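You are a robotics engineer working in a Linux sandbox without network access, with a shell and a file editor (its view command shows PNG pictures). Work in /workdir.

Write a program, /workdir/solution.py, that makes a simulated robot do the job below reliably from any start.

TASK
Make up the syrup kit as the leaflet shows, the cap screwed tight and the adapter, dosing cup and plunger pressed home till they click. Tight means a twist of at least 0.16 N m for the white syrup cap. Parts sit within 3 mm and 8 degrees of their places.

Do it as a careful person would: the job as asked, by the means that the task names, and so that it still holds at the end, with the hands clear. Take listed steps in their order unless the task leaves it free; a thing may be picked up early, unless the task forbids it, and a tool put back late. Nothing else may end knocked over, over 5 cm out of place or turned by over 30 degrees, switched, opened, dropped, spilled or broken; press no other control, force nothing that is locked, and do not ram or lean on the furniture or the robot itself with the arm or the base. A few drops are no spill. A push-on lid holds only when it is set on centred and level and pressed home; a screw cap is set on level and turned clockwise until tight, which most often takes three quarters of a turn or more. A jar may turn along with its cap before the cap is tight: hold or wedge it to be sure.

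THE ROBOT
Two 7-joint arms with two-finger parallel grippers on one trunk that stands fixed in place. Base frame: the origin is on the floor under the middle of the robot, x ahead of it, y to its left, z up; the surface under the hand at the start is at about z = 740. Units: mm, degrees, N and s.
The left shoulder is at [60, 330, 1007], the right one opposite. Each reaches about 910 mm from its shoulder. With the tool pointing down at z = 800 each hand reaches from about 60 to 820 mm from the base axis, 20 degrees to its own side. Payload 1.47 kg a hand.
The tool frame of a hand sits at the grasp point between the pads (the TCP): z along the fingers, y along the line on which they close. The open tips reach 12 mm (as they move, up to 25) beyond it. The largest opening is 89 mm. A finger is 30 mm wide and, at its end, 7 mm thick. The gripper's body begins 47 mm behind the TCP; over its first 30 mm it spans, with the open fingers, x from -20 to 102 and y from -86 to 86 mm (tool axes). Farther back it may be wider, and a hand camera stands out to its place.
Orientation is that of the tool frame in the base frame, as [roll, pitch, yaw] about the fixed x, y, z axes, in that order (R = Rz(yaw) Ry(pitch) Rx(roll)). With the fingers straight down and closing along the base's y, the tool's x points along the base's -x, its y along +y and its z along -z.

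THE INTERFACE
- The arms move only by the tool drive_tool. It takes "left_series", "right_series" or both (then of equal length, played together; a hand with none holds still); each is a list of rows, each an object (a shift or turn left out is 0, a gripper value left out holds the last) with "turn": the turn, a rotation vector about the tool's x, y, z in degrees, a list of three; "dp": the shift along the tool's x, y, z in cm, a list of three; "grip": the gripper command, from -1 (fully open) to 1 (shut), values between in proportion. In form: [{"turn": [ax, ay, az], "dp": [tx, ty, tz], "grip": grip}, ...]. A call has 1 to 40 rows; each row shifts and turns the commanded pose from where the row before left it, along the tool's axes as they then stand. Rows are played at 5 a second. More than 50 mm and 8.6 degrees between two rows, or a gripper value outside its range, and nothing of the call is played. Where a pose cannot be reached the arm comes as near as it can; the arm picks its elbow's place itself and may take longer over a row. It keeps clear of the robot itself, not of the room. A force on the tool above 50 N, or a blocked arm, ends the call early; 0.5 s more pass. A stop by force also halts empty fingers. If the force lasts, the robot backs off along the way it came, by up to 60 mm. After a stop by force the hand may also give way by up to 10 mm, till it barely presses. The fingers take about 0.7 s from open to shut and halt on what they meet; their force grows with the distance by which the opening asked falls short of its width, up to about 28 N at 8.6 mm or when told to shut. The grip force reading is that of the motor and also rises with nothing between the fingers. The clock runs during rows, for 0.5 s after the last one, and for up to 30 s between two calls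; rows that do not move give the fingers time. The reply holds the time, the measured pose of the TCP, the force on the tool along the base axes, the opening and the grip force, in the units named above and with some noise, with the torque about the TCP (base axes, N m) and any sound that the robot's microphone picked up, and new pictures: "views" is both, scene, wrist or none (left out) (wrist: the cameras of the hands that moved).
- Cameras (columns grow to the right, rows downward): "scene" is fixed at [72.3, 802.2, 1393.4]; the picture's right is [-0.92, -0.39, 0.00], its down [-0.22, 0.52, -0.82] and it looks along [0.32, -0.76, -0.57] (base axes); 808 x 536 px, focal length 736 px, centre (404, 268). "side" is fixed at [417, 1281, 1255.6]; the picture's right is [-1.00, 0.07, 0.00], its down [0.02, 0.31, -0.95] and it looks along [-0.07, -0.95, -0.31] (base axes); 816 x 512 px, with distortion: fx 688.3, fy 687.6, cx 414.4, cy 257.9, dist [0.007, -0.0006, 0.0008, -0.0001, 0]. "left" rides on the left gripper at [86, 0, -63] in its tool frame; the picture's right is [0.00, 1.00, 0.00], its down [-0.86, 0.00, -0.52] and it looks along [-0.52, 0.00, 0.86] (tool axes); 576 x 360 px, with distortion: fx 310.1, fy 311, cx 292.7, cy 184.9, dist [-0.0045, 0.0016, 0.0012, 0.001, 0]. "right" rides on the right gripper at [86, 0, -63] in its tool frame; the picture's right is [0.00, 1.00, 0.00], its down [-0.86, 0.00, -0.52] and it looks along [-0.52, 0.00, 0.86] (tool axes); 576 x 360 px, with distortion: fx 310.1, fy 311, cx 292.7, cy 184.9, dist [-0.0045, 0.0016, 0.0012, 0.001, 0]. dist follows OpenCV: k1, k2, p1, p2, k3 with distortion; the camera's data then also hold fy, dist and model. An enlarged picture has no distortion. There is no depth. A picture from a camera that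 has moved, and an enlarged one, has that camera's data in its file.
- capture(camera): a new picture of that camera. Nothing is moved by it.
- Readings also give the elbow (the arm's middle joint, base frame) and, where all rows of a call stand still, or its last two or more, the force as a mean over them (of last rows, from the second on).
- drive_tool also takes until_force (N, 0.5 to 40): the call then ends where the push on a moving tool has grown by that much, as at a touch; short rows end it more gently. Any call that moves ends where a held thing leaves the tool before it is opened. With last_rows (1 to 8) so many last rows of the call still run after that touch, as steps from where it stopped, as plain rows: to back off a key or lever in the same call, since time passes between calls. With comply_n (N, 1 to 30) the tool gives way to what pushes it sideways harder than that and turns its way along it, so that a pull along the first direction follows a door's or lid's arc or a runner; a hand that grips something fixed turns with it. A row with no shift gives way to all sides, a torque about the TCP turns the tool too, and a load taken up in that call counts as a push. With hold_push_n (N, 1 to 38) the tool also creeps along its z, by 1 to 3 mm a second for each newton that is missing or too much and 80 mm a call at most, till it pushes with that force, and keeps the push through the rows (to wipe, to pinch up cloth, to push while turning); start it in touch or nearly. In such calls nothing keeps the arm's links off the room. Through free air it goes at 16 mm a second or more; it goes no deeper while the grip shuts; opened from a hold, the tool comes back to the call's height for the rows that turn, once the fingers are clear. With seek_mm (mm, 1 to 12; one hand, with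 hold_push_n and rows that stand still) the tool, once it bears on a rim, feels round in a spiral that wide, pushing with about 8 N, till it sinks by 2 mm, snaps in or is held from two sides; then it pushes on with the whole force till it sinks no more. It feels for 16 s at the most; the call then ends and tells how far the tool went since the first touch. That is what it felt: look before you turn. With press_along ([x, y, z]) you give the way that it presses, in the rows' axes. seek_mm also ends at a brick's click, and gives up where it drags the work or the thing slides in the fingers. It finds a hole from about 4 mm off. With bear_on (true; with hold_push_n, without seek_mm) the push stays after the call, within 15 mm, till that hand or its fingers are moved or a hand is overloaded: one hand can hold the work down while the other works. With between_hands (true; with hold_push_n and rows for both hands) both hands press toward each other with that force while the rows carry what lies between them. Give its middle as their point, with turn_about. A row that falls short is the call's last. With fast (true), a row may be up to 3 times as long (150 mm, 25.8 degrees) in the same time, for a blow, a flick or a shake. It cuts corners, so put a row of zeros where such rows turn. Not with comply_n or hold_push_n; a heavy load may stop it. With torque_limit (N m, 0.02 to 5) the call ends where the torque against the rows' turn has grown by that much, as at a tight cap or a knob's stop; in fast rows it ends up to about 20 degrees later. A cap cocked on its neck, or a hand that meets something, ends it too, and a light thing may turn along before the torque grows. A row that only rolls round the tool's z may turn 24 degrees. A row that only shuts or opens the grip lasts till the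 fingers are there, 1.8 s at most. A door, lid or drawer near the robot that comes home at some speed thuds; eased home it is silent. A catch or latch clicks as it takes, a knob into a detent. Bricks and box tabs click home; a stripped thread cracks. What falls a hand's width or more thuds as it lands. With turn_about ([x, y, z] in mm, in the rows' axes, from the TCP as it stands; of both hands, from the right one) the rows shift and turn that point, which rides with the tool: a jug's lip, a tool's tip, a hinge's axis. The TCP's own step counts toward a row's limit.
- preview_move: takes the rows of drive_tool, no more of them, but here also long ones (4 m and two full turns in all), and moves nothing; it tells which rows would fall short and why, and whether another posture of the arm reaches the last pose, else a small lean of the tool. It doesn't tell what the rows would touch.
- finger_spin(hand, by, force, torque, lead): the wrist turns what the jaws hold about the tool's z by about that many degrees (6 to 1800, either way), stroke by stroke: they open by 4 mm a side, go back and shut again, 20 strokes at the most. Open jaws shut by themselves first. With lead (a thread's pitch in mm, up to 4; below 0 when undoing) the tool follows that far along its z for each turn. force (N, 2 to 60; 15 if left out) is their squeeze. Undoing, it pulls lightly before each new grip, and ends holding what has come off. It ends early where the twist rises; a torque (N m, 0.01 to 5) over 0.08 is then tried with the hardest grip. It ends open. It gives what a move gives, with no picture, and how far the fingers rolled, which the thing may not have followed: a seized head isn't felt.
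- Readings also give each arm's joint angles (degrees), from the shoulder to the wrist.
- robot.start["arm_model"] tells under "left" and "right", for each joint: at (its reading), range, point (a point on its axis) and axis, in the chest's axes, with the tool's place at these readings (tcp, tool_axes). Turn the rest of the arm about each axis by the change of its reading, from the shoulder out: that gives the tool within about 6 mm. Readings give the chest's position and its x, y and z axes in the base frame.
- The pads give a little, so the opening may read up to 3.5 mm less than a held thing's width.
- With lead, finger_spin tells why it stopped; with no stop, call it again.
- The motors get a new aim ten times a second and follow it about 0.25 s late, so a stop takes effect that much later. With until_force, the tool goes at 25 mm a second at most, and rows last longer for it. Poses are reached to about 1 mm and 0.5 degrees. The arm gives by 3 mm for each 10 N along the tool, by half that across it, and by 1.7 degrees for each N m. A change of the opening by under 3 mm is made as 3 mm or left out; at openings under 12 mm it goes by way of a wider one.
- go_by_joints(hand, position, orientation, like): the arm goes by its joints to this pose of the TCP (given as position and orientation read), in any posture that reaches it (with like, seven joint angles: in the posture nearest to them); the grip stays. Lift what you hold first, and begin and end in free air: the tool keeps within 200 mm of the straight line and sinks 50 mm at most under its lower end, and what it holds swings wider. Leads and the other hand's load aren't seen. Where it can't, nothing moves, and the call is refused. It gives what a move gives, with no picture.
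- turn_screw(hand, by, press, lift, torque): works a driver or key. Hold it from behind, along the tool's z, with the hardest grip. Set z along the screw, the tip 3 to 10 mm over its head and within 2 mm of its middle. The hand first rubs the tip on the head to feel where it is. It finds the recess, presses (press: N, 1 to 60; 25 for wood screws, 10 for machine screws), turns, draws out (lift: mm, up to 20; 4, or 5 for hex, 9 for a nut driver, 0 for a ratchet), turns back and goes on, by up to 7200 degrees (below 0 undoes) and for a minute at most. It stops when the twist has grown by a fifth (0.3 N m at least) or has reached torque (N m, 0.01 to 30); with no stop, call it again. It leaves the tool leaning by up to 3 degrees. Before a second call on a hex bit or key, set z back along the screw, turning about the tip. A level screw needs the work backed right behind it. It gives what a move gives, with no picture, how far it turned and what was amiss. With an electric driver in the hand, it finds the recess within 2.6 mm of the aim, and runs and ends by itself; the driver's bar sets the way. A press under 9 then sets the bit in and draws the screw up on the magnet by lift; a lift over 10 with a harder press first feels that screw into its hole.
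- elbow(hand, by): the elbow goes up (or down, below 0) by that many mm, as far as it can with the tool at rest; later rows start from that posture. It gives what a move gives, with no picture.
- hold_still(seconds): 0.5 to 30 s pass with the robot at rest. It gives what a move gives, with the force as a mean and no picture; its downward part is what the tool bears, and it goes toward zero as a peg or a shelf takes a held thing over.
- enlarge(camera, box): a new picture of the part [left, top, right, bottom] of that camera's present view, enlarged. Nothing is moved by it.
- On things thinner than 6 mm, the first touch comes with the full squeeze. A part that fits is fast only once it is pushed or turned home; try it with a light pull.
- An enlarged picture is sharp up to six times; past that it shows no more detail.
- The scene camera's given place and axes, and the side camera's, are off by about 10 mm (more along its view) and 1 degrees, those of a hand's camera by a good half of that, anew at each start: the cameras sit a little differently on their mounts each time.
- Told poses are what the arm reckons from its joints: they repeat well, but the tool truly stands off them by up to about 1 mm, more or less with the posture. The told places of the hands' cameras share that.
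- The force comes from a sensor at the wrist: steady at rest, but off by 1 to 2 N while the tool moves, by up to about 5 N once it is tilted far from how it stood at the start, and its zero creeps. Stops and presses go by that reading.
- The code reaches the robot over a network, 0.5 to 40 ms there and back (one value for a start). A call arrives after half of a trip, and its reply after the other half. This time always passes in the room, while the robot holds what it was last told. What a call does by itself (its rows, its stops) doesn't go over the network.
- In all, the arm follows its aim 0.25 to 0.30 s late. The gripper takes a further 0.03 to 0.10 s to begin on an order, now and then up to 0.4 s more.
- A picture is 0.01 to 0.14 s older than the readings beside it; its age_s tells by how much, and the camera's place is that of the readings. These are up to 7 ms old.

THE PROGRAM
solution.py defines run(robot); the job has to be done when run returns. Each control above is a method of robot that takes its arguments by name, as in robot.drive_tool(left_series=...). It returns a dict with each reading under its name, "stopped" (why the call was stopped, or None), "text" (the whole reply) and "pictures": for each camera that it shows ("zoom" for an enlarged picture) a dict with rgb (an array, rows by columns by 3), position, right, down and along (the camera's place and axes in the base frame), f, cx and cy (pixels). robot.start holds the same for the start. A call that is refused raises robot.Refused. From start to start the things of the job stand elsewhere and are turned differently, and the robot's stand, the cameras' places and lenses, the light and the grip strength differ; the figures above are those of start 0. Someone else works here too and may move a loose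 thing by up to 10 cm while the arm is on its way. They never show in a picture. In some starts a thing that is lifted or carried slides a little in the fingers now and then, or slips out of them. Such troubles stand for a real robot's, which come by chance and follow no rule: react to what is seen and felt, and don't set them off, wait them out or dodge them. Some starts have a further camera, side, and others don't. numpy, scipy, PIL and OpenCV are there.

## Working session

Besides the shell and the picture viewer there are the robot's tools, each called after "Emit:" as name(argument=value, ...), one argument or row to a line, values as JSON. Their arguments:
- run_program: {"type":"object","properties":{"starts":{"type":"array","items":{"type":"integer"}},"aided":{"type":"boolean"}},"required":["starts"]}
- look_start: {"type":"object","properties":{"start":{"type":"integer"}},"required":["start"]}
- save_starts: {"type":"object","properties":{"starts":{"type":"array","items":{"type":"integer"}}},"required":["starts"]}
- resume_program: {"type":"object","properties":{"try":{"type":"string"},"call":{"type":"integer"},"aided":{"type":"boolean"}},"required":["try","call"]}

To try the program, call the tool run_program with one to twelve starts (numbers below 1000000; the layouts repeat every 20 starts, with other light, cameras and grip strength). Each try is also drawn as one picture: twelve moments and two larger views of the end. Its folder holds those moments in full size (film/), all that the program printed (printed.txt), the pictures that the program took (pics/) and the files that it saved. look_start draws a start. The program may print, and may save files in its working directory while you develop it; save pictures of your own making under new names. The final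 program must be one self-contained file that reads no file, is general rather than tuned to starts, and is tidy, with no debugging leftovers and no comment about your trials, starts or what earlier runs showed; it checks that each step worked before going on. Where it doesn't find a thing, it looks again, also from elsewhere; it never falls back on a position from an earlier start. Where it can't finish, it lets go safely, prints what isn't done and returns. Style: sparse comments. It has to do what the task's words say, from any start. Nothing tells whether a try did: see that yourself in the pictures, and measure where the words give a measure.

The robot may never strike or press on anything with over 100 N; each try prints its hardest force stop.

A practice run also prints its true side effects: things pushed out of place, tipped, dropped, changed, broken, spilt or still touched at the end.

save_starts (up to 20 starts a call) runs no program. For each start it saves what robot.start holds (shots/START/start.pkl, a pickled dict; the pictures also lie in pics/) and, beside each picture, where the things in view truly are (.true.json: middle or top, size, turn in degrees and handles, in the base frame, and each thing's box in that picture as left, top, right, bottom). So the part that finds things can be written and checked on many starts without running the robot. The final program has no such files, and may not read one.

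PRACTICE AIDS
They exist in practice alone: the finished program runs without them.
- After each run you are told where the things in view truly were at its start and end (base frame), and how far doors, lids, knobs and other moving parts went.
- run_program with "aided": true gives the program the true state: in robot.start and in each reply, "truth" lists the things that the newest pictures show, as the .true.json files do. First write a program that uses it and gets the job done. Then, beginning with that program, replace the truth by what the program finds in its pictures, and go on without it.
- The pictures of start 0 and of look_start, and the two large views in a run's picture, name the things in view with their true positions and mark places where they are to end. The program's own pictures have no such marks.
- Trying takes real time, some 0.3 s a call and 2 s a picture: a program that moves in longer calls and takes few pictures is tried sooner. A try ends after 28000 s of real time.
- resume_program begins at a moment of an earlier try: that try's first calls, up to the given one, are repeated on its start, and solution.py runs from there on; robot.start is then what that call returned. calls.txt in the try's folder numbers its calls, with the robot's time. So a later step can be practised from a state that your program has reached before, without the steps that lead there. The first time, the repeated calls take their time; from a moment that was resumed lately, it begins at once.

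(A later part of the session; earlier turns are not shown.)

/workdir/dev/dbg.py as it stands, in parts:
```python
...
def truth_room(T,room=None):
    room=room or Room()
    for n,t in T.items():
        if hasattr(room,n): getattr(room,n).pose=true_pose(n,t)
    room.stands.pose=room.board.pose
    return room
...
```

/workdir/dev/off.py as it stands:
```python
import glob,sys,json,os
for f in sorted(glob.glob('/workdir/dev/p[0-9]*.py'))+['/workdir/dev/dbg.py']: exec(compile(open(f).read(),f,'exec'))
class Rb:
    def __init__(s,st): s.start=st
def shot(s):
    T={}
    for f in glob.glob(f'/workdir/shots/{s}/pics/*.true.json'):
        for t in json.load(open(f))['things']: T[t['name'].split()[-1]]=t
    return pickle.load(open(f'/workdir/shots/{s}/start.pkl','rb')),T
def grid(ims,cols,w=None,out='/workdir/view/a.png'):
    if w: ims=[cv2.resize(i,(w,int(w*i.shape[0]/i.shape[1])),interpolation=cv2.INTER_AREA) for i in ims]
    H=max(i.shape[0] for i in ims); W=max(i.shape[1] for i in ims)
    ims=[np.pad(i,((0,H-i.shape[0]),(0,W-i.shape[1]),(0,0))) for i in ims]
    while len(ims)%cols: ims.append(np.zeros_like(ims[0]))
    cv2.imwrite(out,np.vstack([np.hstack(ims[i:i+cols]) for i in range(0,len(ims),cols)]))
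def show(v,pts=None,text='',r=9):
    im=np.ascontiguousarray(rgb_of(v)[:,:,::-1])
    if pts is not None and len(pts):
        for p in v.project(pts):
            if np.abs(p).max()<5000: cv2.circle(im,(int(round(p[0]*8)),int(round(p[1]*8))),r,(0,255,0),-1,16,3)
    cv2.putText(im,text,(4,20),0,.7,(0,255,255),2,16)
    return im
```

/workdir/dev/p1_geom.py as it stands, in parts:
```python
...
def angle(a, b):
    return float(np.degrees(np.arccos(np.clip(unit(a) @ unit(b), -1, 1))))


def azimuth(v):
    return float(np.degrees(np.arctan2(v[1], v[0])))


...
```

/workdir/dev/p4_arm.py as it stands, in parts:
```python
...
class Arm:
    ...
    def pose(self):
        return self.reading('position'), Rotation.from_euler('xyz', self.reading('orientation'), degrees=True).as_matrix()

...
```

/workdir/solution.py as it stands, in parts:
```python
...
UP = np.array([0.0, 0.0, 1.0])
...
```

View /workdir/view/a.png

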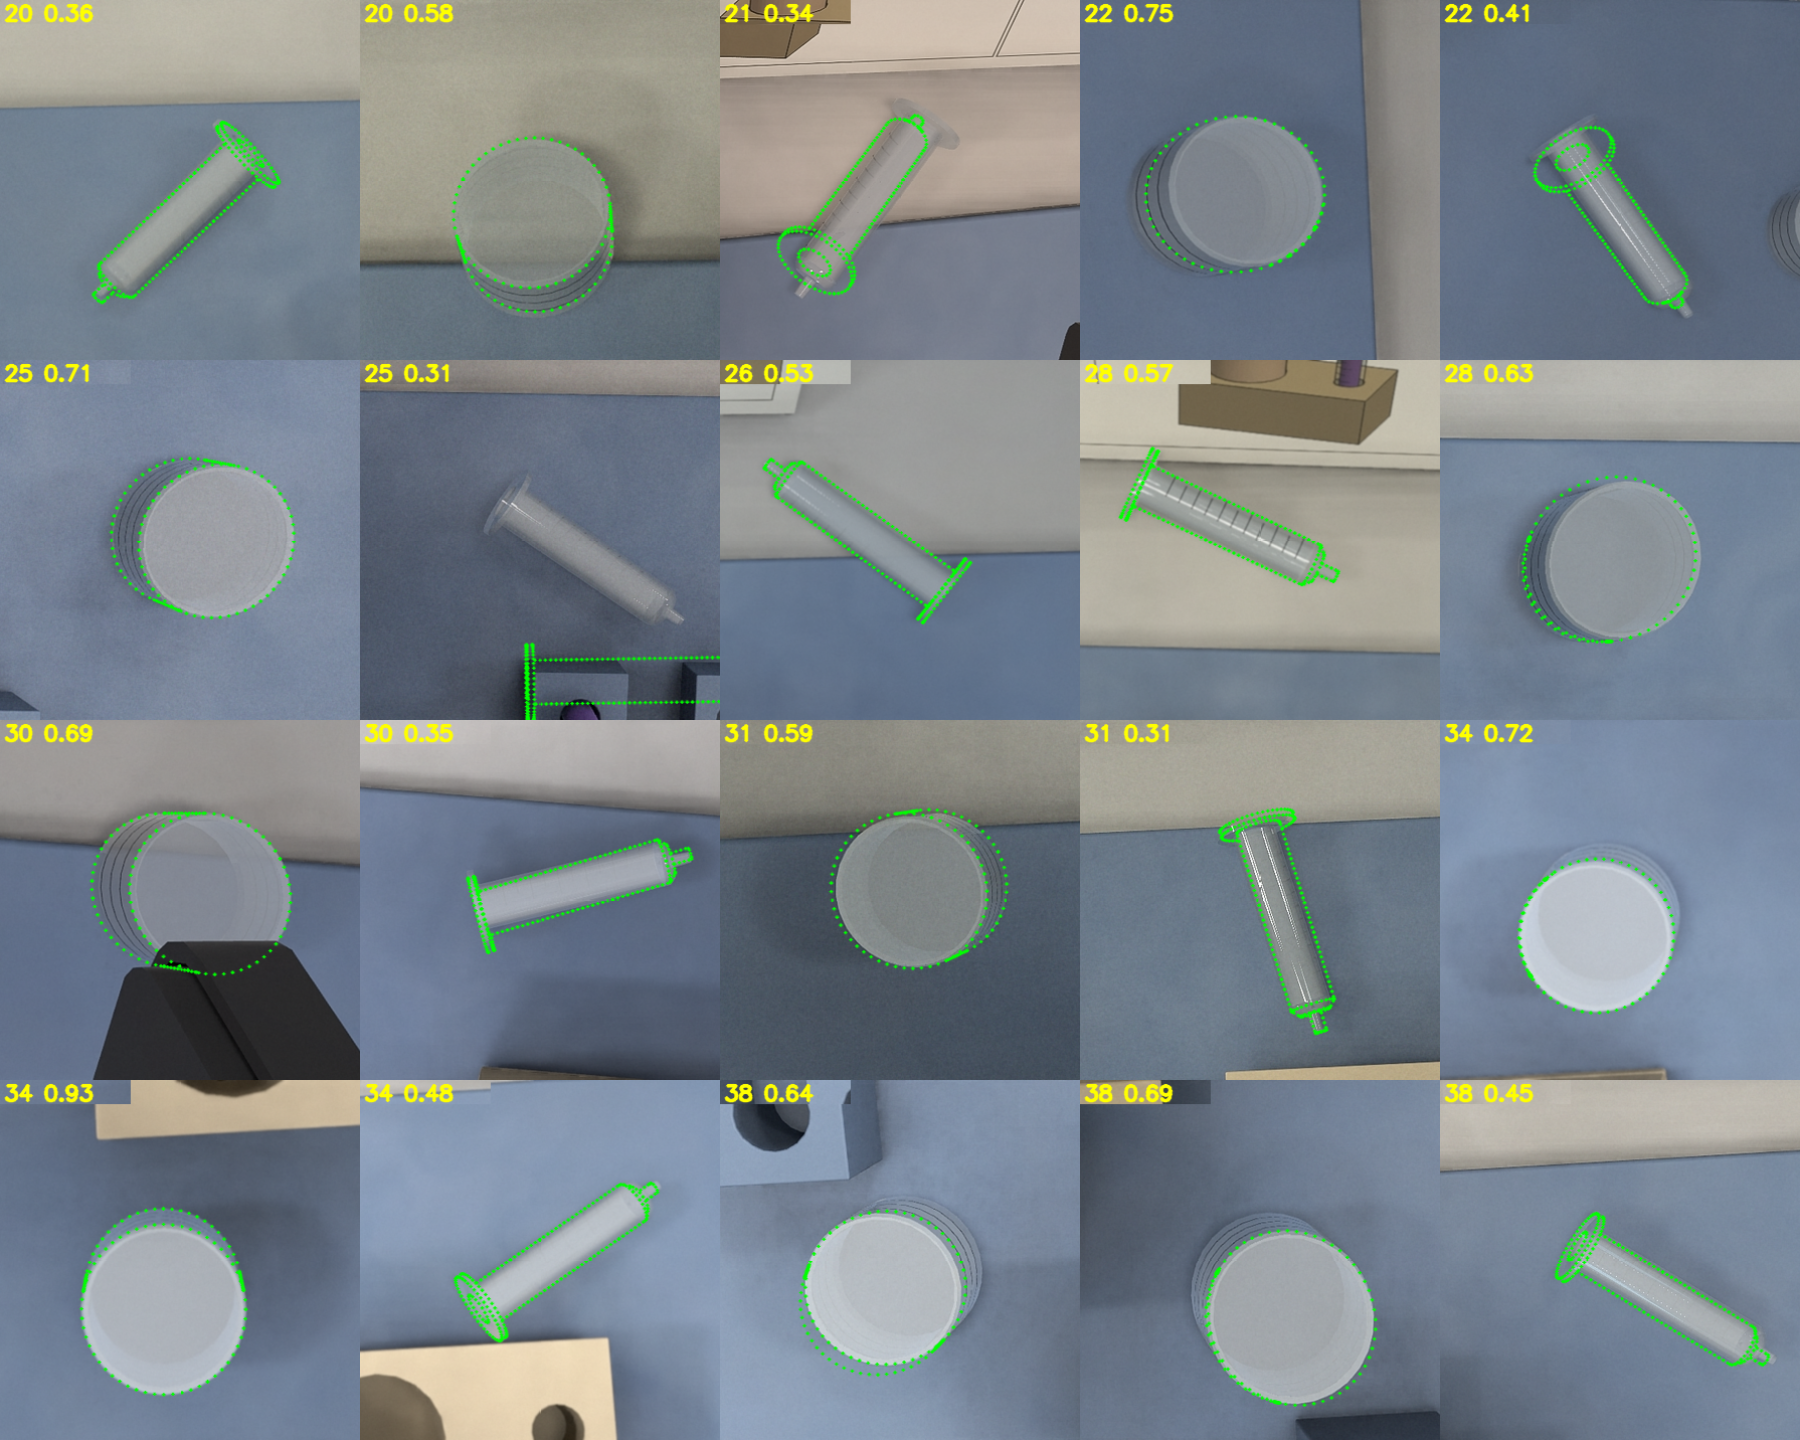

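```bash
cd /workdir; ls -t dev/old | head -20; for f in e8 e10 e11; do echo "# $f"; cat dev/old/$f.py; done; cat > /tmp/lay.py <<'EOF'
exec(open('/workdir/dev/off.py').read())
for s in range(20):
    st,T=shot(s); R=truth_room(T); b=R.board.pose; o=[]
    for th in [R.holder]+R.parts[:5]:
        if th.pose is None: o.append(th.name[:3]+' ?'); continue
        l=(th.pose[0]-b[0])@b[1]; t=angle(th.pose[1][:,2],UP)
        o.append('%s %4.0f,%4.0f'%(th.name[:3],l[0],l[1])+('/%.0f'%t if t>1 and th.name!='holder' else '')+('y%.0f'%azimuth(th.pose[1][:,0]) if th.name=='holder' else ''))
    print(s,b[0][:2].round(),*o)
EOF
python3 /tmp/lay.py
```

```text
p4_v1.txt
p2_v1.txt
e11.py
e10.py
x_common.py
e9.py
e8.py
e6.py
e7.py
e5.py
e4.py
e3.py
e2.py
base0.py
kin0.py
e1.py
# e8
def run(robot):
    T=tr(robot,'cap','bottle'); room=TruthRoom(T); L,R=arms_for(robot,room); VERB[0]=True
    L.grip(50); L.shift([0,0,130]); T=tr(robot,'cap','bottle'); c=np.array(T['bottle']['centre'])
    for n in('cap','bottle','adapter'): room.things.pop(n,0)
    az=np.arange(-180,180,15); Rs=np.array([downward(a,-55) for a in az]); P=np.array([c[0],c[1],806])-Rs[:,:,2]*14
    o=best_posture(R,P,Rs,60,('holder','other arm')); o=sorted(o,key=lambda k:-min(k[1],10)+abs((az[k[2]]+135+180)%360-180)/20); print([(int(az[k[2]]),round(k[1])) for k in o[:18]])
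    i=[k for k in o if L.postures([c[0],c[1],863],downward(az[k[2]]+180))[1][0] and abs(L.postures([c[0],c[1],863],downward(az[k[2]]+180))[0][0,6])<140][0]
    q=i[3]; i=i[2]; print(az[i],q)
    U=downward(az[i]+180+25,-10); pu=np.array([c[0],c[1],851-7])-U[:,2]*18
    L.park(); R.grip(60)
    p0=P[i]-Rs[i][:,2]*60; q0,ok=R.chain.inverse(p0,Rs[i],q); R.travel(q0[0],(p0,Rs[i])); R.move(P[i],until_force=5); R.grip(0); tr(robot,'cap','bottle','holder')
    dump('low',raw(R.picture()))
    qq,ok=L.postures(pu+[0,0,110],U); print(L.clearance(qq)); L.travel(qq[0],(pu+[0,0,110],U)); L.move(pu+[0,0,25]);L.move(pu,until_force=5); L.grip(0); tr(robot,'cap','bottle','holder')
    robot.enlarge(camera='scene',box=[250,100,600,380])
    for lim in(.1,.16,.22,.3,.38,.6):
        ax=-UP@L.pose[1]
        L.play([{'turn':(ax*2).tolist()}]*8,torque_limit=lim,turn_about=[0,0,18]); print(lim,L.reply['right_torque']);tr(robot,'cap','bottle'); L.rest()
        L.grip(42); L.move(pu,U); L.grip(0)
# e10
def run(robot):
    T=tr(robot); room=TruthRoom(T); L,R=arms_for(robot,room); a=L
    a.mount[:]=[-5.46,1.19,5.61,-.39,.17,-.4]; yaw=-130; Rd=downward(yaw)
    L.grip(50); L.shift([0,0,120]); L.park(); R.grip(60); R.shift(-70*R.pose[1][:,2]); R.shift([0,0,80]); R.park()
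    T=tr(robot,'cap','cup'); room=L.room=R.room=TruthRoom(T); cap=room.things['cap'].top
    top=room.things['cup'].top; goto(a,top+[0,0,85],Rd); a.grip(52); a.rest(); top,_=find_top(a,'cup',top,6)
    p=top+UP*(finger_reach(36)-10); a.move(p+[0,0,16]); a.move(p,until_force=5); VERB[0]=True
    for w in(38,34,30,26,0): a.grip(w)
    held=(top-a.pose[0])@a.pose[1]*[1,0,1]; del room.things['cup']
    def over(target,held,height,gap,back=0):
        return target+UP*(height+gap)-Rd@held-back*Rd[:,0]
    VERB[0]=False; a.shift([0,0,120]); a.move(over(cap,held,21,15,40)); a.rest()
    cap,_=find_top(a,'cap',cap-[0,0,.9]); cap[2]=851; dump('held_cup',dict(view=raw(a.close_up(ring(a.pose[0]+Rd@held,UP,18)[0],12)),mount=a.mount.copy(),pose=a.pose,held=held))
    a.move(over(cap,held,21,3)); a.rest(); print(a.pose[0]-a.aim[0]); VERB[0]=True
    a.move(over(cap,held,21,-22),until_force=3,step=2); print('cup top over cap',a.pose[0]+Rd@held-cap); tr(robot,'cap','cup')
    a.grip(50); a.shift([0,0,40]); a.grip(0); tr(robot,'cap','cup'); a.move(cap+[0,0,24.3+22]); a.move(cap+[0,0,20],until_force=3,step=2)
    spot=a.pose[0]
    for F in(6,12,18,24,30):
        bear(a,F,spot)
        if 'heard' in a.reply['text']: break
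    tr(robot,'cap','cup','holder'); a.shift([0,0,40]); print(a.pose[0]-spot); print([k for k in a.reply if 'left' not in k and 'right' not in k]);print(a.reply.get('heard'),a.reply.get('sound'))
# e11
def run(robot):
    T=tr(robot); L,R=arms_for(robot,None); a=L; L.room=R.room=room=TruthRoom(T); print(T['barrel'])
    a.mount[:]=[-5.46,1.19,5.61,-.39,.17,-.4]
    a.shift([0,0,60]); a.grip(32)
    t=T['barrel']; ax=rot([0,0,t['yaw']])@rot([t['tilt'],0,0])@UP; top=np.array(t['centre'])+38*ax; print(ax,top)
    H=room.things['holder']; hc=H.centre+[0,0,18]; hy=azimuth(H.axes[:,0]); hole=hc+34.07*heading(hy)
    plans=[]
    for beta in(45,55,65,75,85,-45,-55,-65,-75,-85):
        b=np.radians(beta); la=np.array([-np.sin(b),0,-np.cos(b)]); y=unit(np.cross(ax,UP)); 
        for s in(1,-1):
            Rg=np.array([ax,s*y,np.cross(ax,s*y)]).T@np.array([la,[0,1,0],np.cross(la,[0,1,0])])
            if Rg[2,2]>-.3: continue
            d=4+(15.5+10.5*abs(np.cos(b)))/abs(np.sin(b)); G=top-d*ax
            s_=min(9,(G[2]-750.5-15.5*abs(Rg[2,0]))/-Rg[2,2]); p=G+Rg[:,2]*(s_-25)
            o=best_posture(a,p[None],Rg[None],32,('other arm',))[0]
            held=(top-p)@Rg
            Rs=np.array([downward(w,-beta) for w in range(0,360,15)]); P=hole+UP*(76-25)-Rs@held
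            o2=best_posture(a,P,Rs,30,('other arm',))[0]
            print(beta,'s %.1f'%s_,'pick %.1f'%o[1],o[3].round(),'place %.1f'%o2[1],o2[3].round())
            if o[1]>.5 and o2[1]>2: plans.append((abs(beta),p,Rg,o[3],held,la,Rs[o2[2]],o2[3]))
    _,p,Rg,q,held,la,Rp,qp=sorted(plans,key=lambda k:k[0])[0]; print(held,la,Rp@la)
    p0=p-60*Rg[:,2]; a.travel(a.chain.inverse(p0,Rg,q)[0][0],(p0,Rg)); a.rest()
    dump('hover_barrel',dict(view=raw(a.close_up([top,top-76*ax],18)),mount=a.mount.copy(),top=top,axis=ax))
    VERB[0]=True; a.move(p-15*Rg[:,2]); a.move(p,until_force=5); a.grip(0); a.shift([0,0,70])
    if a.opening<5: return
    VERB[0]=False;p1=hole+UP*(76+25)-Rp@held; a.travel(a.chain.inverse(p1,Rp,qp)[0][0],(p1,Rp)); a.rest()
    v=a.close_up(H.outline(),10); hc,hy,s=find_holder(v,hc,hy); print('holder',hc,hy,s); 
    if s>.5: hole=hc+34.07*heading(hy)
    P,Q=a.pose; dump('held_barrel',dict(view=raw(a.close_up([P+Q@held,P+Q@(held-76*la)],14)),mount=a.mount.copy(),pose=a.pose,held=held,axis=la)); tr(robot,'barrel','holder')
    VERB[0]=True; a.move(hole+UP*(76+2)-Rp@held); a.move(hole+UP*(76-36)-Rp@held,until_force=3,step=4); print('tip z',(a.pose[0]+Rp@held)[2]-76); tr(robot,'barrel')
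    a.grip(32); a.shift(-50*Rp[:,2]); a.shift([0,0,50]); T=tr(robot,'barrel'); print(T['barrel'])
0 [391.  50.] hol   30,  -1y-89 bot  -67, 120 ada  119, 174 cap   15, 312 cup  157,-184/21 bar -132,  15/85
1 [381. -93.] hol   30,  -0y-86 bot  123, -10 ada   45, -88 cap  -50, -13 cup   87,-261 bar  179,  93/93
2 [ 554. -127.] hol   30,  -0y-91 bot  132, -73 ada   62, 271 cap -101,  86 cup   62,-287 bar   92,-193/85
3 [541. -67.] hol   30,   1y-88 bot   -4, 115 ada   63, 279 cap  -26, 197 cup   48,-218 bar  178, -61/93
4 [489. -73.] hol   30,  -0y-91 bot  -75, 278 ada  -84,  78 cap  115, 296 cup  -23,-264 bar   90,-197/85
5 [482.  21.] hol   30,  -0y-91 bot   41,-118 ada  173, -20 cap  -33,  92 cup  -96, -64 bar -113,-201/85
6 [ 440. -108.] hol   30,  -0y-88 bot  132, 143 ada   69, 105 cap  -68,  82 cup   25,-307 bar  133,-203/79
7 [378. 170.] hol   30,   0y-89 bot -113, 236 ada  -87, 160 cap -135,  -8 cup   66,-320 bar   99, -51/85
8 [435. 127.] hol   30,  -0y-91 bot   24,-121 ada  -11, 293 cap  109, 283 cup -121,-168 bar  179, -15/86
9 [481. -20.] hol   30,  -1y-89 bot  126, 119 ada   30, 177 cap -139,   0 cup  -81,-246 bar  -27, -21/85
10 [ 389. -189.] hol   30,   0y-94 bot -112,  71 ada   64, -81 cap   82, 282 cup  140,-171 bar  113,  58/85
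11 [ 504. -118.] hol   30,  -1y-87 bot   75, 284 ada  -90, 166 cap  162, 191/29 cup -138,-202 bar  146,  44/85
12 [421.  45.] hol   30,  -0y-93 bot  -73,  53 ada   10, 190 cap  -53, 160 cup   93, -96 bar  -22, -68/85
13 [455.  -6.] hol   30,  -0y-88 bot   65, 249 ada  -92, 122 cap  145, 155 cup  107,-317 bar   65, 199/85
14 [491. 114.] hol   30,   0y-87 bot -128,  19 ada  101, 153 cap  -13, 143 cup  -37,  40 bar   69, -14/85
15 [540.   7.] hol   30,   0y-90 bot -110, 160 ada   38,  99 cap   39, -96 cup  -73, -31 bar -116,  81/85
16 [392.  34.] hol   30,  -0y-93 bot  -76, 110 ada  106,  27 cap  100, 172 cup  -89, -34 bar   10, -85/85
17 [443. -92.] hol   30,  -0y-88 bot   37,-140 ada  -66, -12 cap   27, 256 cup   -4,-231 bar  -53, -55/85
18 [436. 174.] hol   30,  -1y-87 bot  -41, 115 ada  158,  30/34 cap  139, -12 cup    4,-101 bar  122, -99/85
19 [376.  22.] hol   30,   1y-93 bot   63, 291 ada  -28, 266 cap -103, 123 cup -127, -39 bar   49, 169/85
```

```bash
cd /workdir; for f in e7 e9; do echo "# $f"; cat dev/old/$f.py; done; for r in 015 016 017 018 019; do echo "== $r $(head -c 300 runs/${r}_start12/calls.txt | head -0)"; grep -c . runs/${r}_start12/printed.txt; done; tail -32 runs/018_start12/printed.txt | cut -c1-200
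```

```text
# e7
def tr(robot,*names):
    T=truth(robot.capture(camera='scene'))
    print('   TRUE',*[(n,T[n]['centre'],T[n]['yaw'],T[n]['tilt']) for n in names if n in T],'rel',(T['cap']['yaw']-T['bottle']['yaw'])%360); return T
def run(robot):
    T=tr(robot,'cap','bottle'); room=TruthRoom(T); L,R=arms_for(robot,room); a=L; VERB[0]=True
    for F in (12,20,28,36):
        a.play([{}]*5,hold_push_n=F,bear_on=True)
        a.play([{'turn':[0,0,3]}]*12,hold_push_n=F,torque_limit=.3,bear_on=True); tr(robot,'cap','bottle','holder'); a.rest(1)
# e9
def run(robot):
    T=tr(robot); room=TruthRoom(T); L,R=arms_for(robot,room)
    ax=-UP@L.pose[1]; L.rest(); z0=L.reply['left_torque'][2],L.reply['right_torque'][2]; R0=L.pose[1]
    for k in range(15):
        L.play([{'turn':(ax*1).tolist()}]*2,turn_about=[0,0,18]); t1=L.reply['left_torque'][2]-z0[0],L.reply['right_torque'][2]-z0[1]
        L.rest(); T=truth(robot.capture(camera='scene'))
        print(k,'hand %.1f'%rotvec(L.pose[1]@R0.T)[2],'T %.2f %.2f'%t1,'rest %.2f %.2f'%(L.reply['left_torque'][2]-z0[0],L.reply['right_torque'][2]-z0[1]),'cap',T['cap']['yaw'],'rel',(T['cap']['yaw']-T['bottle']['yaw'])%360,L.reply['left_force'],L.opening)
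== 015 
17
== 016 
21
== 017 
63
== 018 
15
== 019 
13
0 hand -1.5 T 0.11 -0.12 rest 0.11 -0.11 cap 65.0 rel 200.0 [0.1, 0.0, -0.1] 31.1
1 hand -3.6 T 0.14 -0.12 rest 0.13 -0.13 cap 63.0 rel 198.0 [0.3, -0.4, -0.2] 31.1
2 hand -5.6 T 0.15 -0.15 rest 0.15 -0.17 cap 62.0 rel 197.0 [0.7, -0.5, -0.1] 31.1
3 hand -7.3 T 0.18 -0.16 rest 0.16 -0.15 cap 60.0 rel 195.0 [0.5, -0.5, -0.2] 31.1
4 hand -9.2 T 0.21 -0.19 rest 0.19 -0.17 cap 58.0 rel 193.0 [0.5, -0.5, 0.1] 31.1
5 hand -11.2 T 0.20 -0.19 rest 0.18 -0.17 cap 57.0 rel 192.0 [0.5, -0.6, 0.0] 31.1
6 hand -13.3 T 0.22 -0.22 rest 0.22 -0.20 cap 55.0 rel 190.0 [0.2, 0.2, -0.4] 31.1
7 hand -15.4 T 0.27 -0.26 rest 0.24 -0.23 cap 53.0 rel 188.0 [0.2, -0.1, -0.4] 31.1
8 hand -17.0 T 0.28 -0.29 rest 0.27 -0.24 cap 51.0 rel 186.0 [0.4, 0.0, -0.2] 31.1
9 hand -19.1 T 0.29 -0.27 rest 0.28 -0.29 cap 49.0 rel 184.0 [0.6, -0.2, -0.2] 31.1
10 hand -20.9 T 0.30 -0.28 rest 0.30 -0.27 cap 47.0 rel 182.0 [0.7, -0.4, -0.3] 31.1
11 hand -23.2 T 0.30 -0.28 rest 0.26 -0.25 cap 45.0 rel 180.0 [0.0, -0.4, -0.2] 31.1
12 hand -24.8 T 0.39 -0.38 rest 0.39 -0.37 cap 43.0 rel 178.0 [0.1, -0.5, -0.2] 31.1
13 hand -26.7 T 0.47 -0.48 rest 0.43 -0.40 cap 43.0 rel 178.0 [0.4, -0.4, -0.2] 31.1
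14 hand -28.7 T 0.56 -0.54 rest 0.55 -0.50 cap 43.0 rel 179.0 [1.2, -0.6, -0.2] 30.8
```

```bash
cd /workdir; grep -l "Tz" runs/01[0-6]_start12/printed.txt; for r in 014 015; do echo == $r; cut -c1-190 runs/${r}_start12/printed.txt | tail -22; done; python3 - <<'EOF'
import json,glob
for t in json.load(open(glob.glob('/workdir/shots/0/pics/*scene*.true.json')[0]))['things']: print(t)
EOF
```

```text
== 014
  l drive t 125.9 [455.4, 62.9, 859.7] F [0.6, -0.1, 6.2] T [0.07, 0.09, 0.01] w 30.8 26.8
   TRUE ('cap', [455.0, 63.0, 842.0], -113.0, 1) ('bottle', [455.0, 63.0, 799.0], -69.0, 1)
  l drive t 127.6 [455.2, 62.4, 859.1] F [-0.2, -0.8, 5.4] T [0.01, 0.09, 0.01] w 30.8 26.7
   TRUE ('cap', [455.0, 63.0, 842.0], -173.0, 0) ('bottle', [455.0, 63.0, 799.0], -72.0, 0)
  l drive t 129.4 [454.8, 63.3, 858.7] F [-0.3, -0.3, 5.8] T [0.03, 0.06, 0.02] w 30.8 27.1
   TRUE ('cap', [456.0, 64.0, 841.0], 127.0, 0) ('bottle', [456.0, 64.0, 799.0], -78.0, 0)
  l drive t 131.1 [455.3, 63.6, 858.8] F [-0.9, 1.3, 6.8] T [0.04, 0.11, 0.02] w 30.8 27.0
   TRUE ('cap', [457.0, 63.0, 841.0], 67.0, 0) ('bottle', [457.0, 63.0, 799.0], -134.0, 0)
  l drive t 132.5 [455.4, 63.7, 859.0] F [0.2, 0.0, -0.3] T [-0.01, 0.01, -0.01] w 43.9 0.1
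  l drive t 136.1 [454.2, 64.2, 855.1] F [0.4, 0.1, -0.4] T [-0.01, 0.05, 0.0] w 43.9 0.0
  l drive t 137.0 [454.4, 64.2, 855.2] F [0.7, 0.0, -0.1] T [0.02, 0.05, 0.0] w 31.1 27.0
   TRUE ('cap', [455.0, 63.0, 841.0], 67.0, 1) ('bottle', [456.0, 63.0, 799.0], -135.0, 1)
  l drive t 138.9 [455.6, 63.3, 854.8] F [0.2, 1.0, 6.5] T [0.05, 0.16, 0.07] w 31.1 26.5
   TRUE ('cap', [455.0, 62.0, 841.0], 7.0, 1) ('bottle', [456.0, 62.0, 799.0], 166.0, 1)
  l drive t 140.8 [455.5, 62.6, 854.8] F [0.0, 0.1, 6.4] T [0.12, 0.1, 0.01] w 31.1 27.1
   TRUE ('cap', [455.0, 63.0, 841.0], -53.0, 1) ('bottle', [455.0, 62.0, 799.0], 106.0, 1)
  l drive t 142.5 [455.3, 62.9, 854.7] F [-0.1, 0.5, 6.3] T [0.15, 0.1, 0.02] w 31.1 26.8
   TRUE ('cap', [455.0, 64.0, 841.0], -113.0, 0) ('bottle', [455.0, 64.0, 799.0], 46.0, 0)
  l drive t 144.3 [455.4, 62.7, 854.8] F [0.2, -0.8, 5.5] T [-0.04, 0.05, 0.03] w 31.1 27.5
   TRUE ('cap', [456.0, 63.0, 841.0], -173.0, 0) ('bottle', [457.0, 63.0, 799.0], -14.0, 0)
  l drive t 146.1 [455.0, 62.7, 854.8] F [0.3, 0.2, 4.8] T [0.01, 0.08, 0.01] w 31.1 26.9
   TRUE ('cap', [456.0, 63.0, 841.0], 127.0, 0) ('bottle', [457.0, 63.0, 799.0], -74.0, 0)
== 015
   TRUE ('cap', [455.0, 63.0, 841.0], 67.0, 1) ('bottle', [456.0, 63.0, 799.0], -135.0, 1) rel 202.0
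  l drive t 138.6 [456.3, 63.3, 854.5] F [-1.1, 2.7, 11.4] T [0.12, 0.2, -0.01] w 31.1 27.1
  l drive t 143.1 [456.7, 62.5, 854.4] F [-0.3, 0.9, 10.6] T [0.08, 0.24, 0.03] w 31.1 27.0
   TRUE ('cap', [457.0, 61.0, 841.0], 31.0, 1) ('bottle', [457.0, 61.0, 799.0], -163.0, 0) ('holder', [454.0, 40.0, 766.0], -96.0, 0) rel 194.0
  l hold_ t 144.7 [456.7, 62.4, 854.4] F [-0.4, 0.8, 10.6] T [0.06, 0.2, -0.01] w 31.1 27.0
  l drive t 146.2 [457.5, 61.6, 854.2] F [-1.9, 2.5, 19.2] T [0.13, 0.37, -0.02] w 31.1 26.6
  l drive t 151.1 [458.7, 61.2, 854.3] F [-1.1, 1.2, 21.4] T [0.13, 0.3, 0.07] w 31.1 26.5
   TRUE ('cap', [458.0, 60.0, 841.0], -5.0, 0) ('bottle', [458.0, 60.0, 799.0], 167.0, 0) ('holder', [455.0, 39.0, 766.0], -97.0, 0) rel 188.0
  l hold_ t 152.7 [458.8, 61.1, 854.3] F [-0.7, 1.1, 21.3] T [0.11, 0.29, -0.01] w 31.1 26.9
  l drive t 154.2 [459.3, 60.6, 854.0] F [-2.1, 1.7, 27.7] T [0.22, 0.28, -0.01] w 31.1 27.0
  l drive t 158.3 [460.1, 59.9, 851.8] F [-0.1, 1.0, 25.6] T [0.19, 0.05, 0.07] w 31.1 26.3
   TRUE ('cap', [460.0, 60.0, 841.0], -38.0, 0) ('bottle', [459.0, 60.0, 799.0], 136.0, 0) ('holder', [455.0, 39.0, 766.0], -99.0, 0) rel 186.0
  l hold_ t 159.9 [460.1, 59.8, 851.7] F [-0.3, 0.2, 26.4] T [0.1, 0.1, -0.01] w 31.1 26.9
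  l drive t 161.4 [461.1, 59.4, 846.3] F [-2.8, 2.7, 35.7] T [0.3, 0.27, -0.02] w 30.8 27.4
  l drive t 162.3 [461.5, 59.2, 846.9] F [-1.1, -0.2, 3.1] T [0.15, 0.23, 0.02] w 30.8 27.5 stop 3 (left): the torque grew by the amount asked; the commanded pose is now the measured one
   TRUE ('cap', [461.0, 59.0, 841.0], -40.0, 0) ('bottle', [460.0, 59.0, 799.0], 135.0, 0) ('holder', [456.0, 38.0, 766.0], -99.0, 0) rel 185.0
  l hold_ t 163.9 [461.9, 59.2, 846.9] F [-1.3, 0.1, 2.8] T [0.13, 0.08, -0.01] w 30.8 27.0
{'name': 'beige kit holder', 'centre': [421.0, 50.0, 766.0], 'size': [104.0, 56.0, 36.0], 'yaw': -89.0, 'tilt': 0, 'foot_top_z': [748.0, 784.0], 'box': [344, 272, 410, 341]}
{'name': 'brown syrup bottle', 'centre': [322.0, 169.0, 795.0], 'size': [40.0, 40.0, 94.0], 'yaw': 101.0, 'tilt': 0, 'foot_top_z': [748.0, 842.0], 'box': [395, 323, 428, 398]}
{'name': 'oral syringe barrel', 'centre': [283.0, 34.0, 758.0], 'size': [26.0, 26.0, 76.0], 'yaw': -140.0, 'tilt': 85, 'foot_top_z': [742.0, 774.0], 'box': [461, 311, 493, 350]}
{'name': 'teal neck adapter', 'centre': [507.0, 226.0, 754.0], 'size': [24.0, 24.0, 13.0], 'yaw': 49.0, 'tilt': 0, 'foot_top_z': [748.0, 761.0], 'box': [250, 363, 270, 381]}
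{'name': 'white syrup cap', 'centre': [401.0, 362.0, 758.0], 'size': [32.0, 32.0, 20.0], 'yaw': -125.0, 'tilt': 0, 'foot_top_z': [748.0, 768.0], 'box': [262, 458, 293, 492]}
{'name': 'clear dosing cup', 'centre': [551.0, -127.0, 756.0], 'size': [36.0, 36.0, 22.0], 'yaw': 5.0, 'tilt': 21, 'foot_top_z': [740.0, 773.0], 'box': [338, 221, 363, 243]}
{'name': 'purple plunger', 'centre': [353.0, -126.0, 788.0], 'size': [18.0, 18.0, 80.0], 'yaw': -89.0, 'tilt': 0, 'foot_top_z': [748.0, 828.0], 'box': [459, 216, 471, 251]}
{'name': 'syrup work board', 'centre': [391.0, 50.0, 757.0], 'size': [660.0, 300.0, 34.0], 'yaw': -89.0, 'tilt': 0, 'foot_top_z': [740.0, 774.0], 'box': [168, 198, 552, 536]}
{'name': 'syrup leaflet', 'centre': [709.0, 1.0, 873.0], 'size': [420.0, 193.0, 265.0], 'yaw': -88.0, 'tilt': 0, 'foot_top_z': [740.0, 1005.0], 'box': [66, 54, 337, 353]}
```

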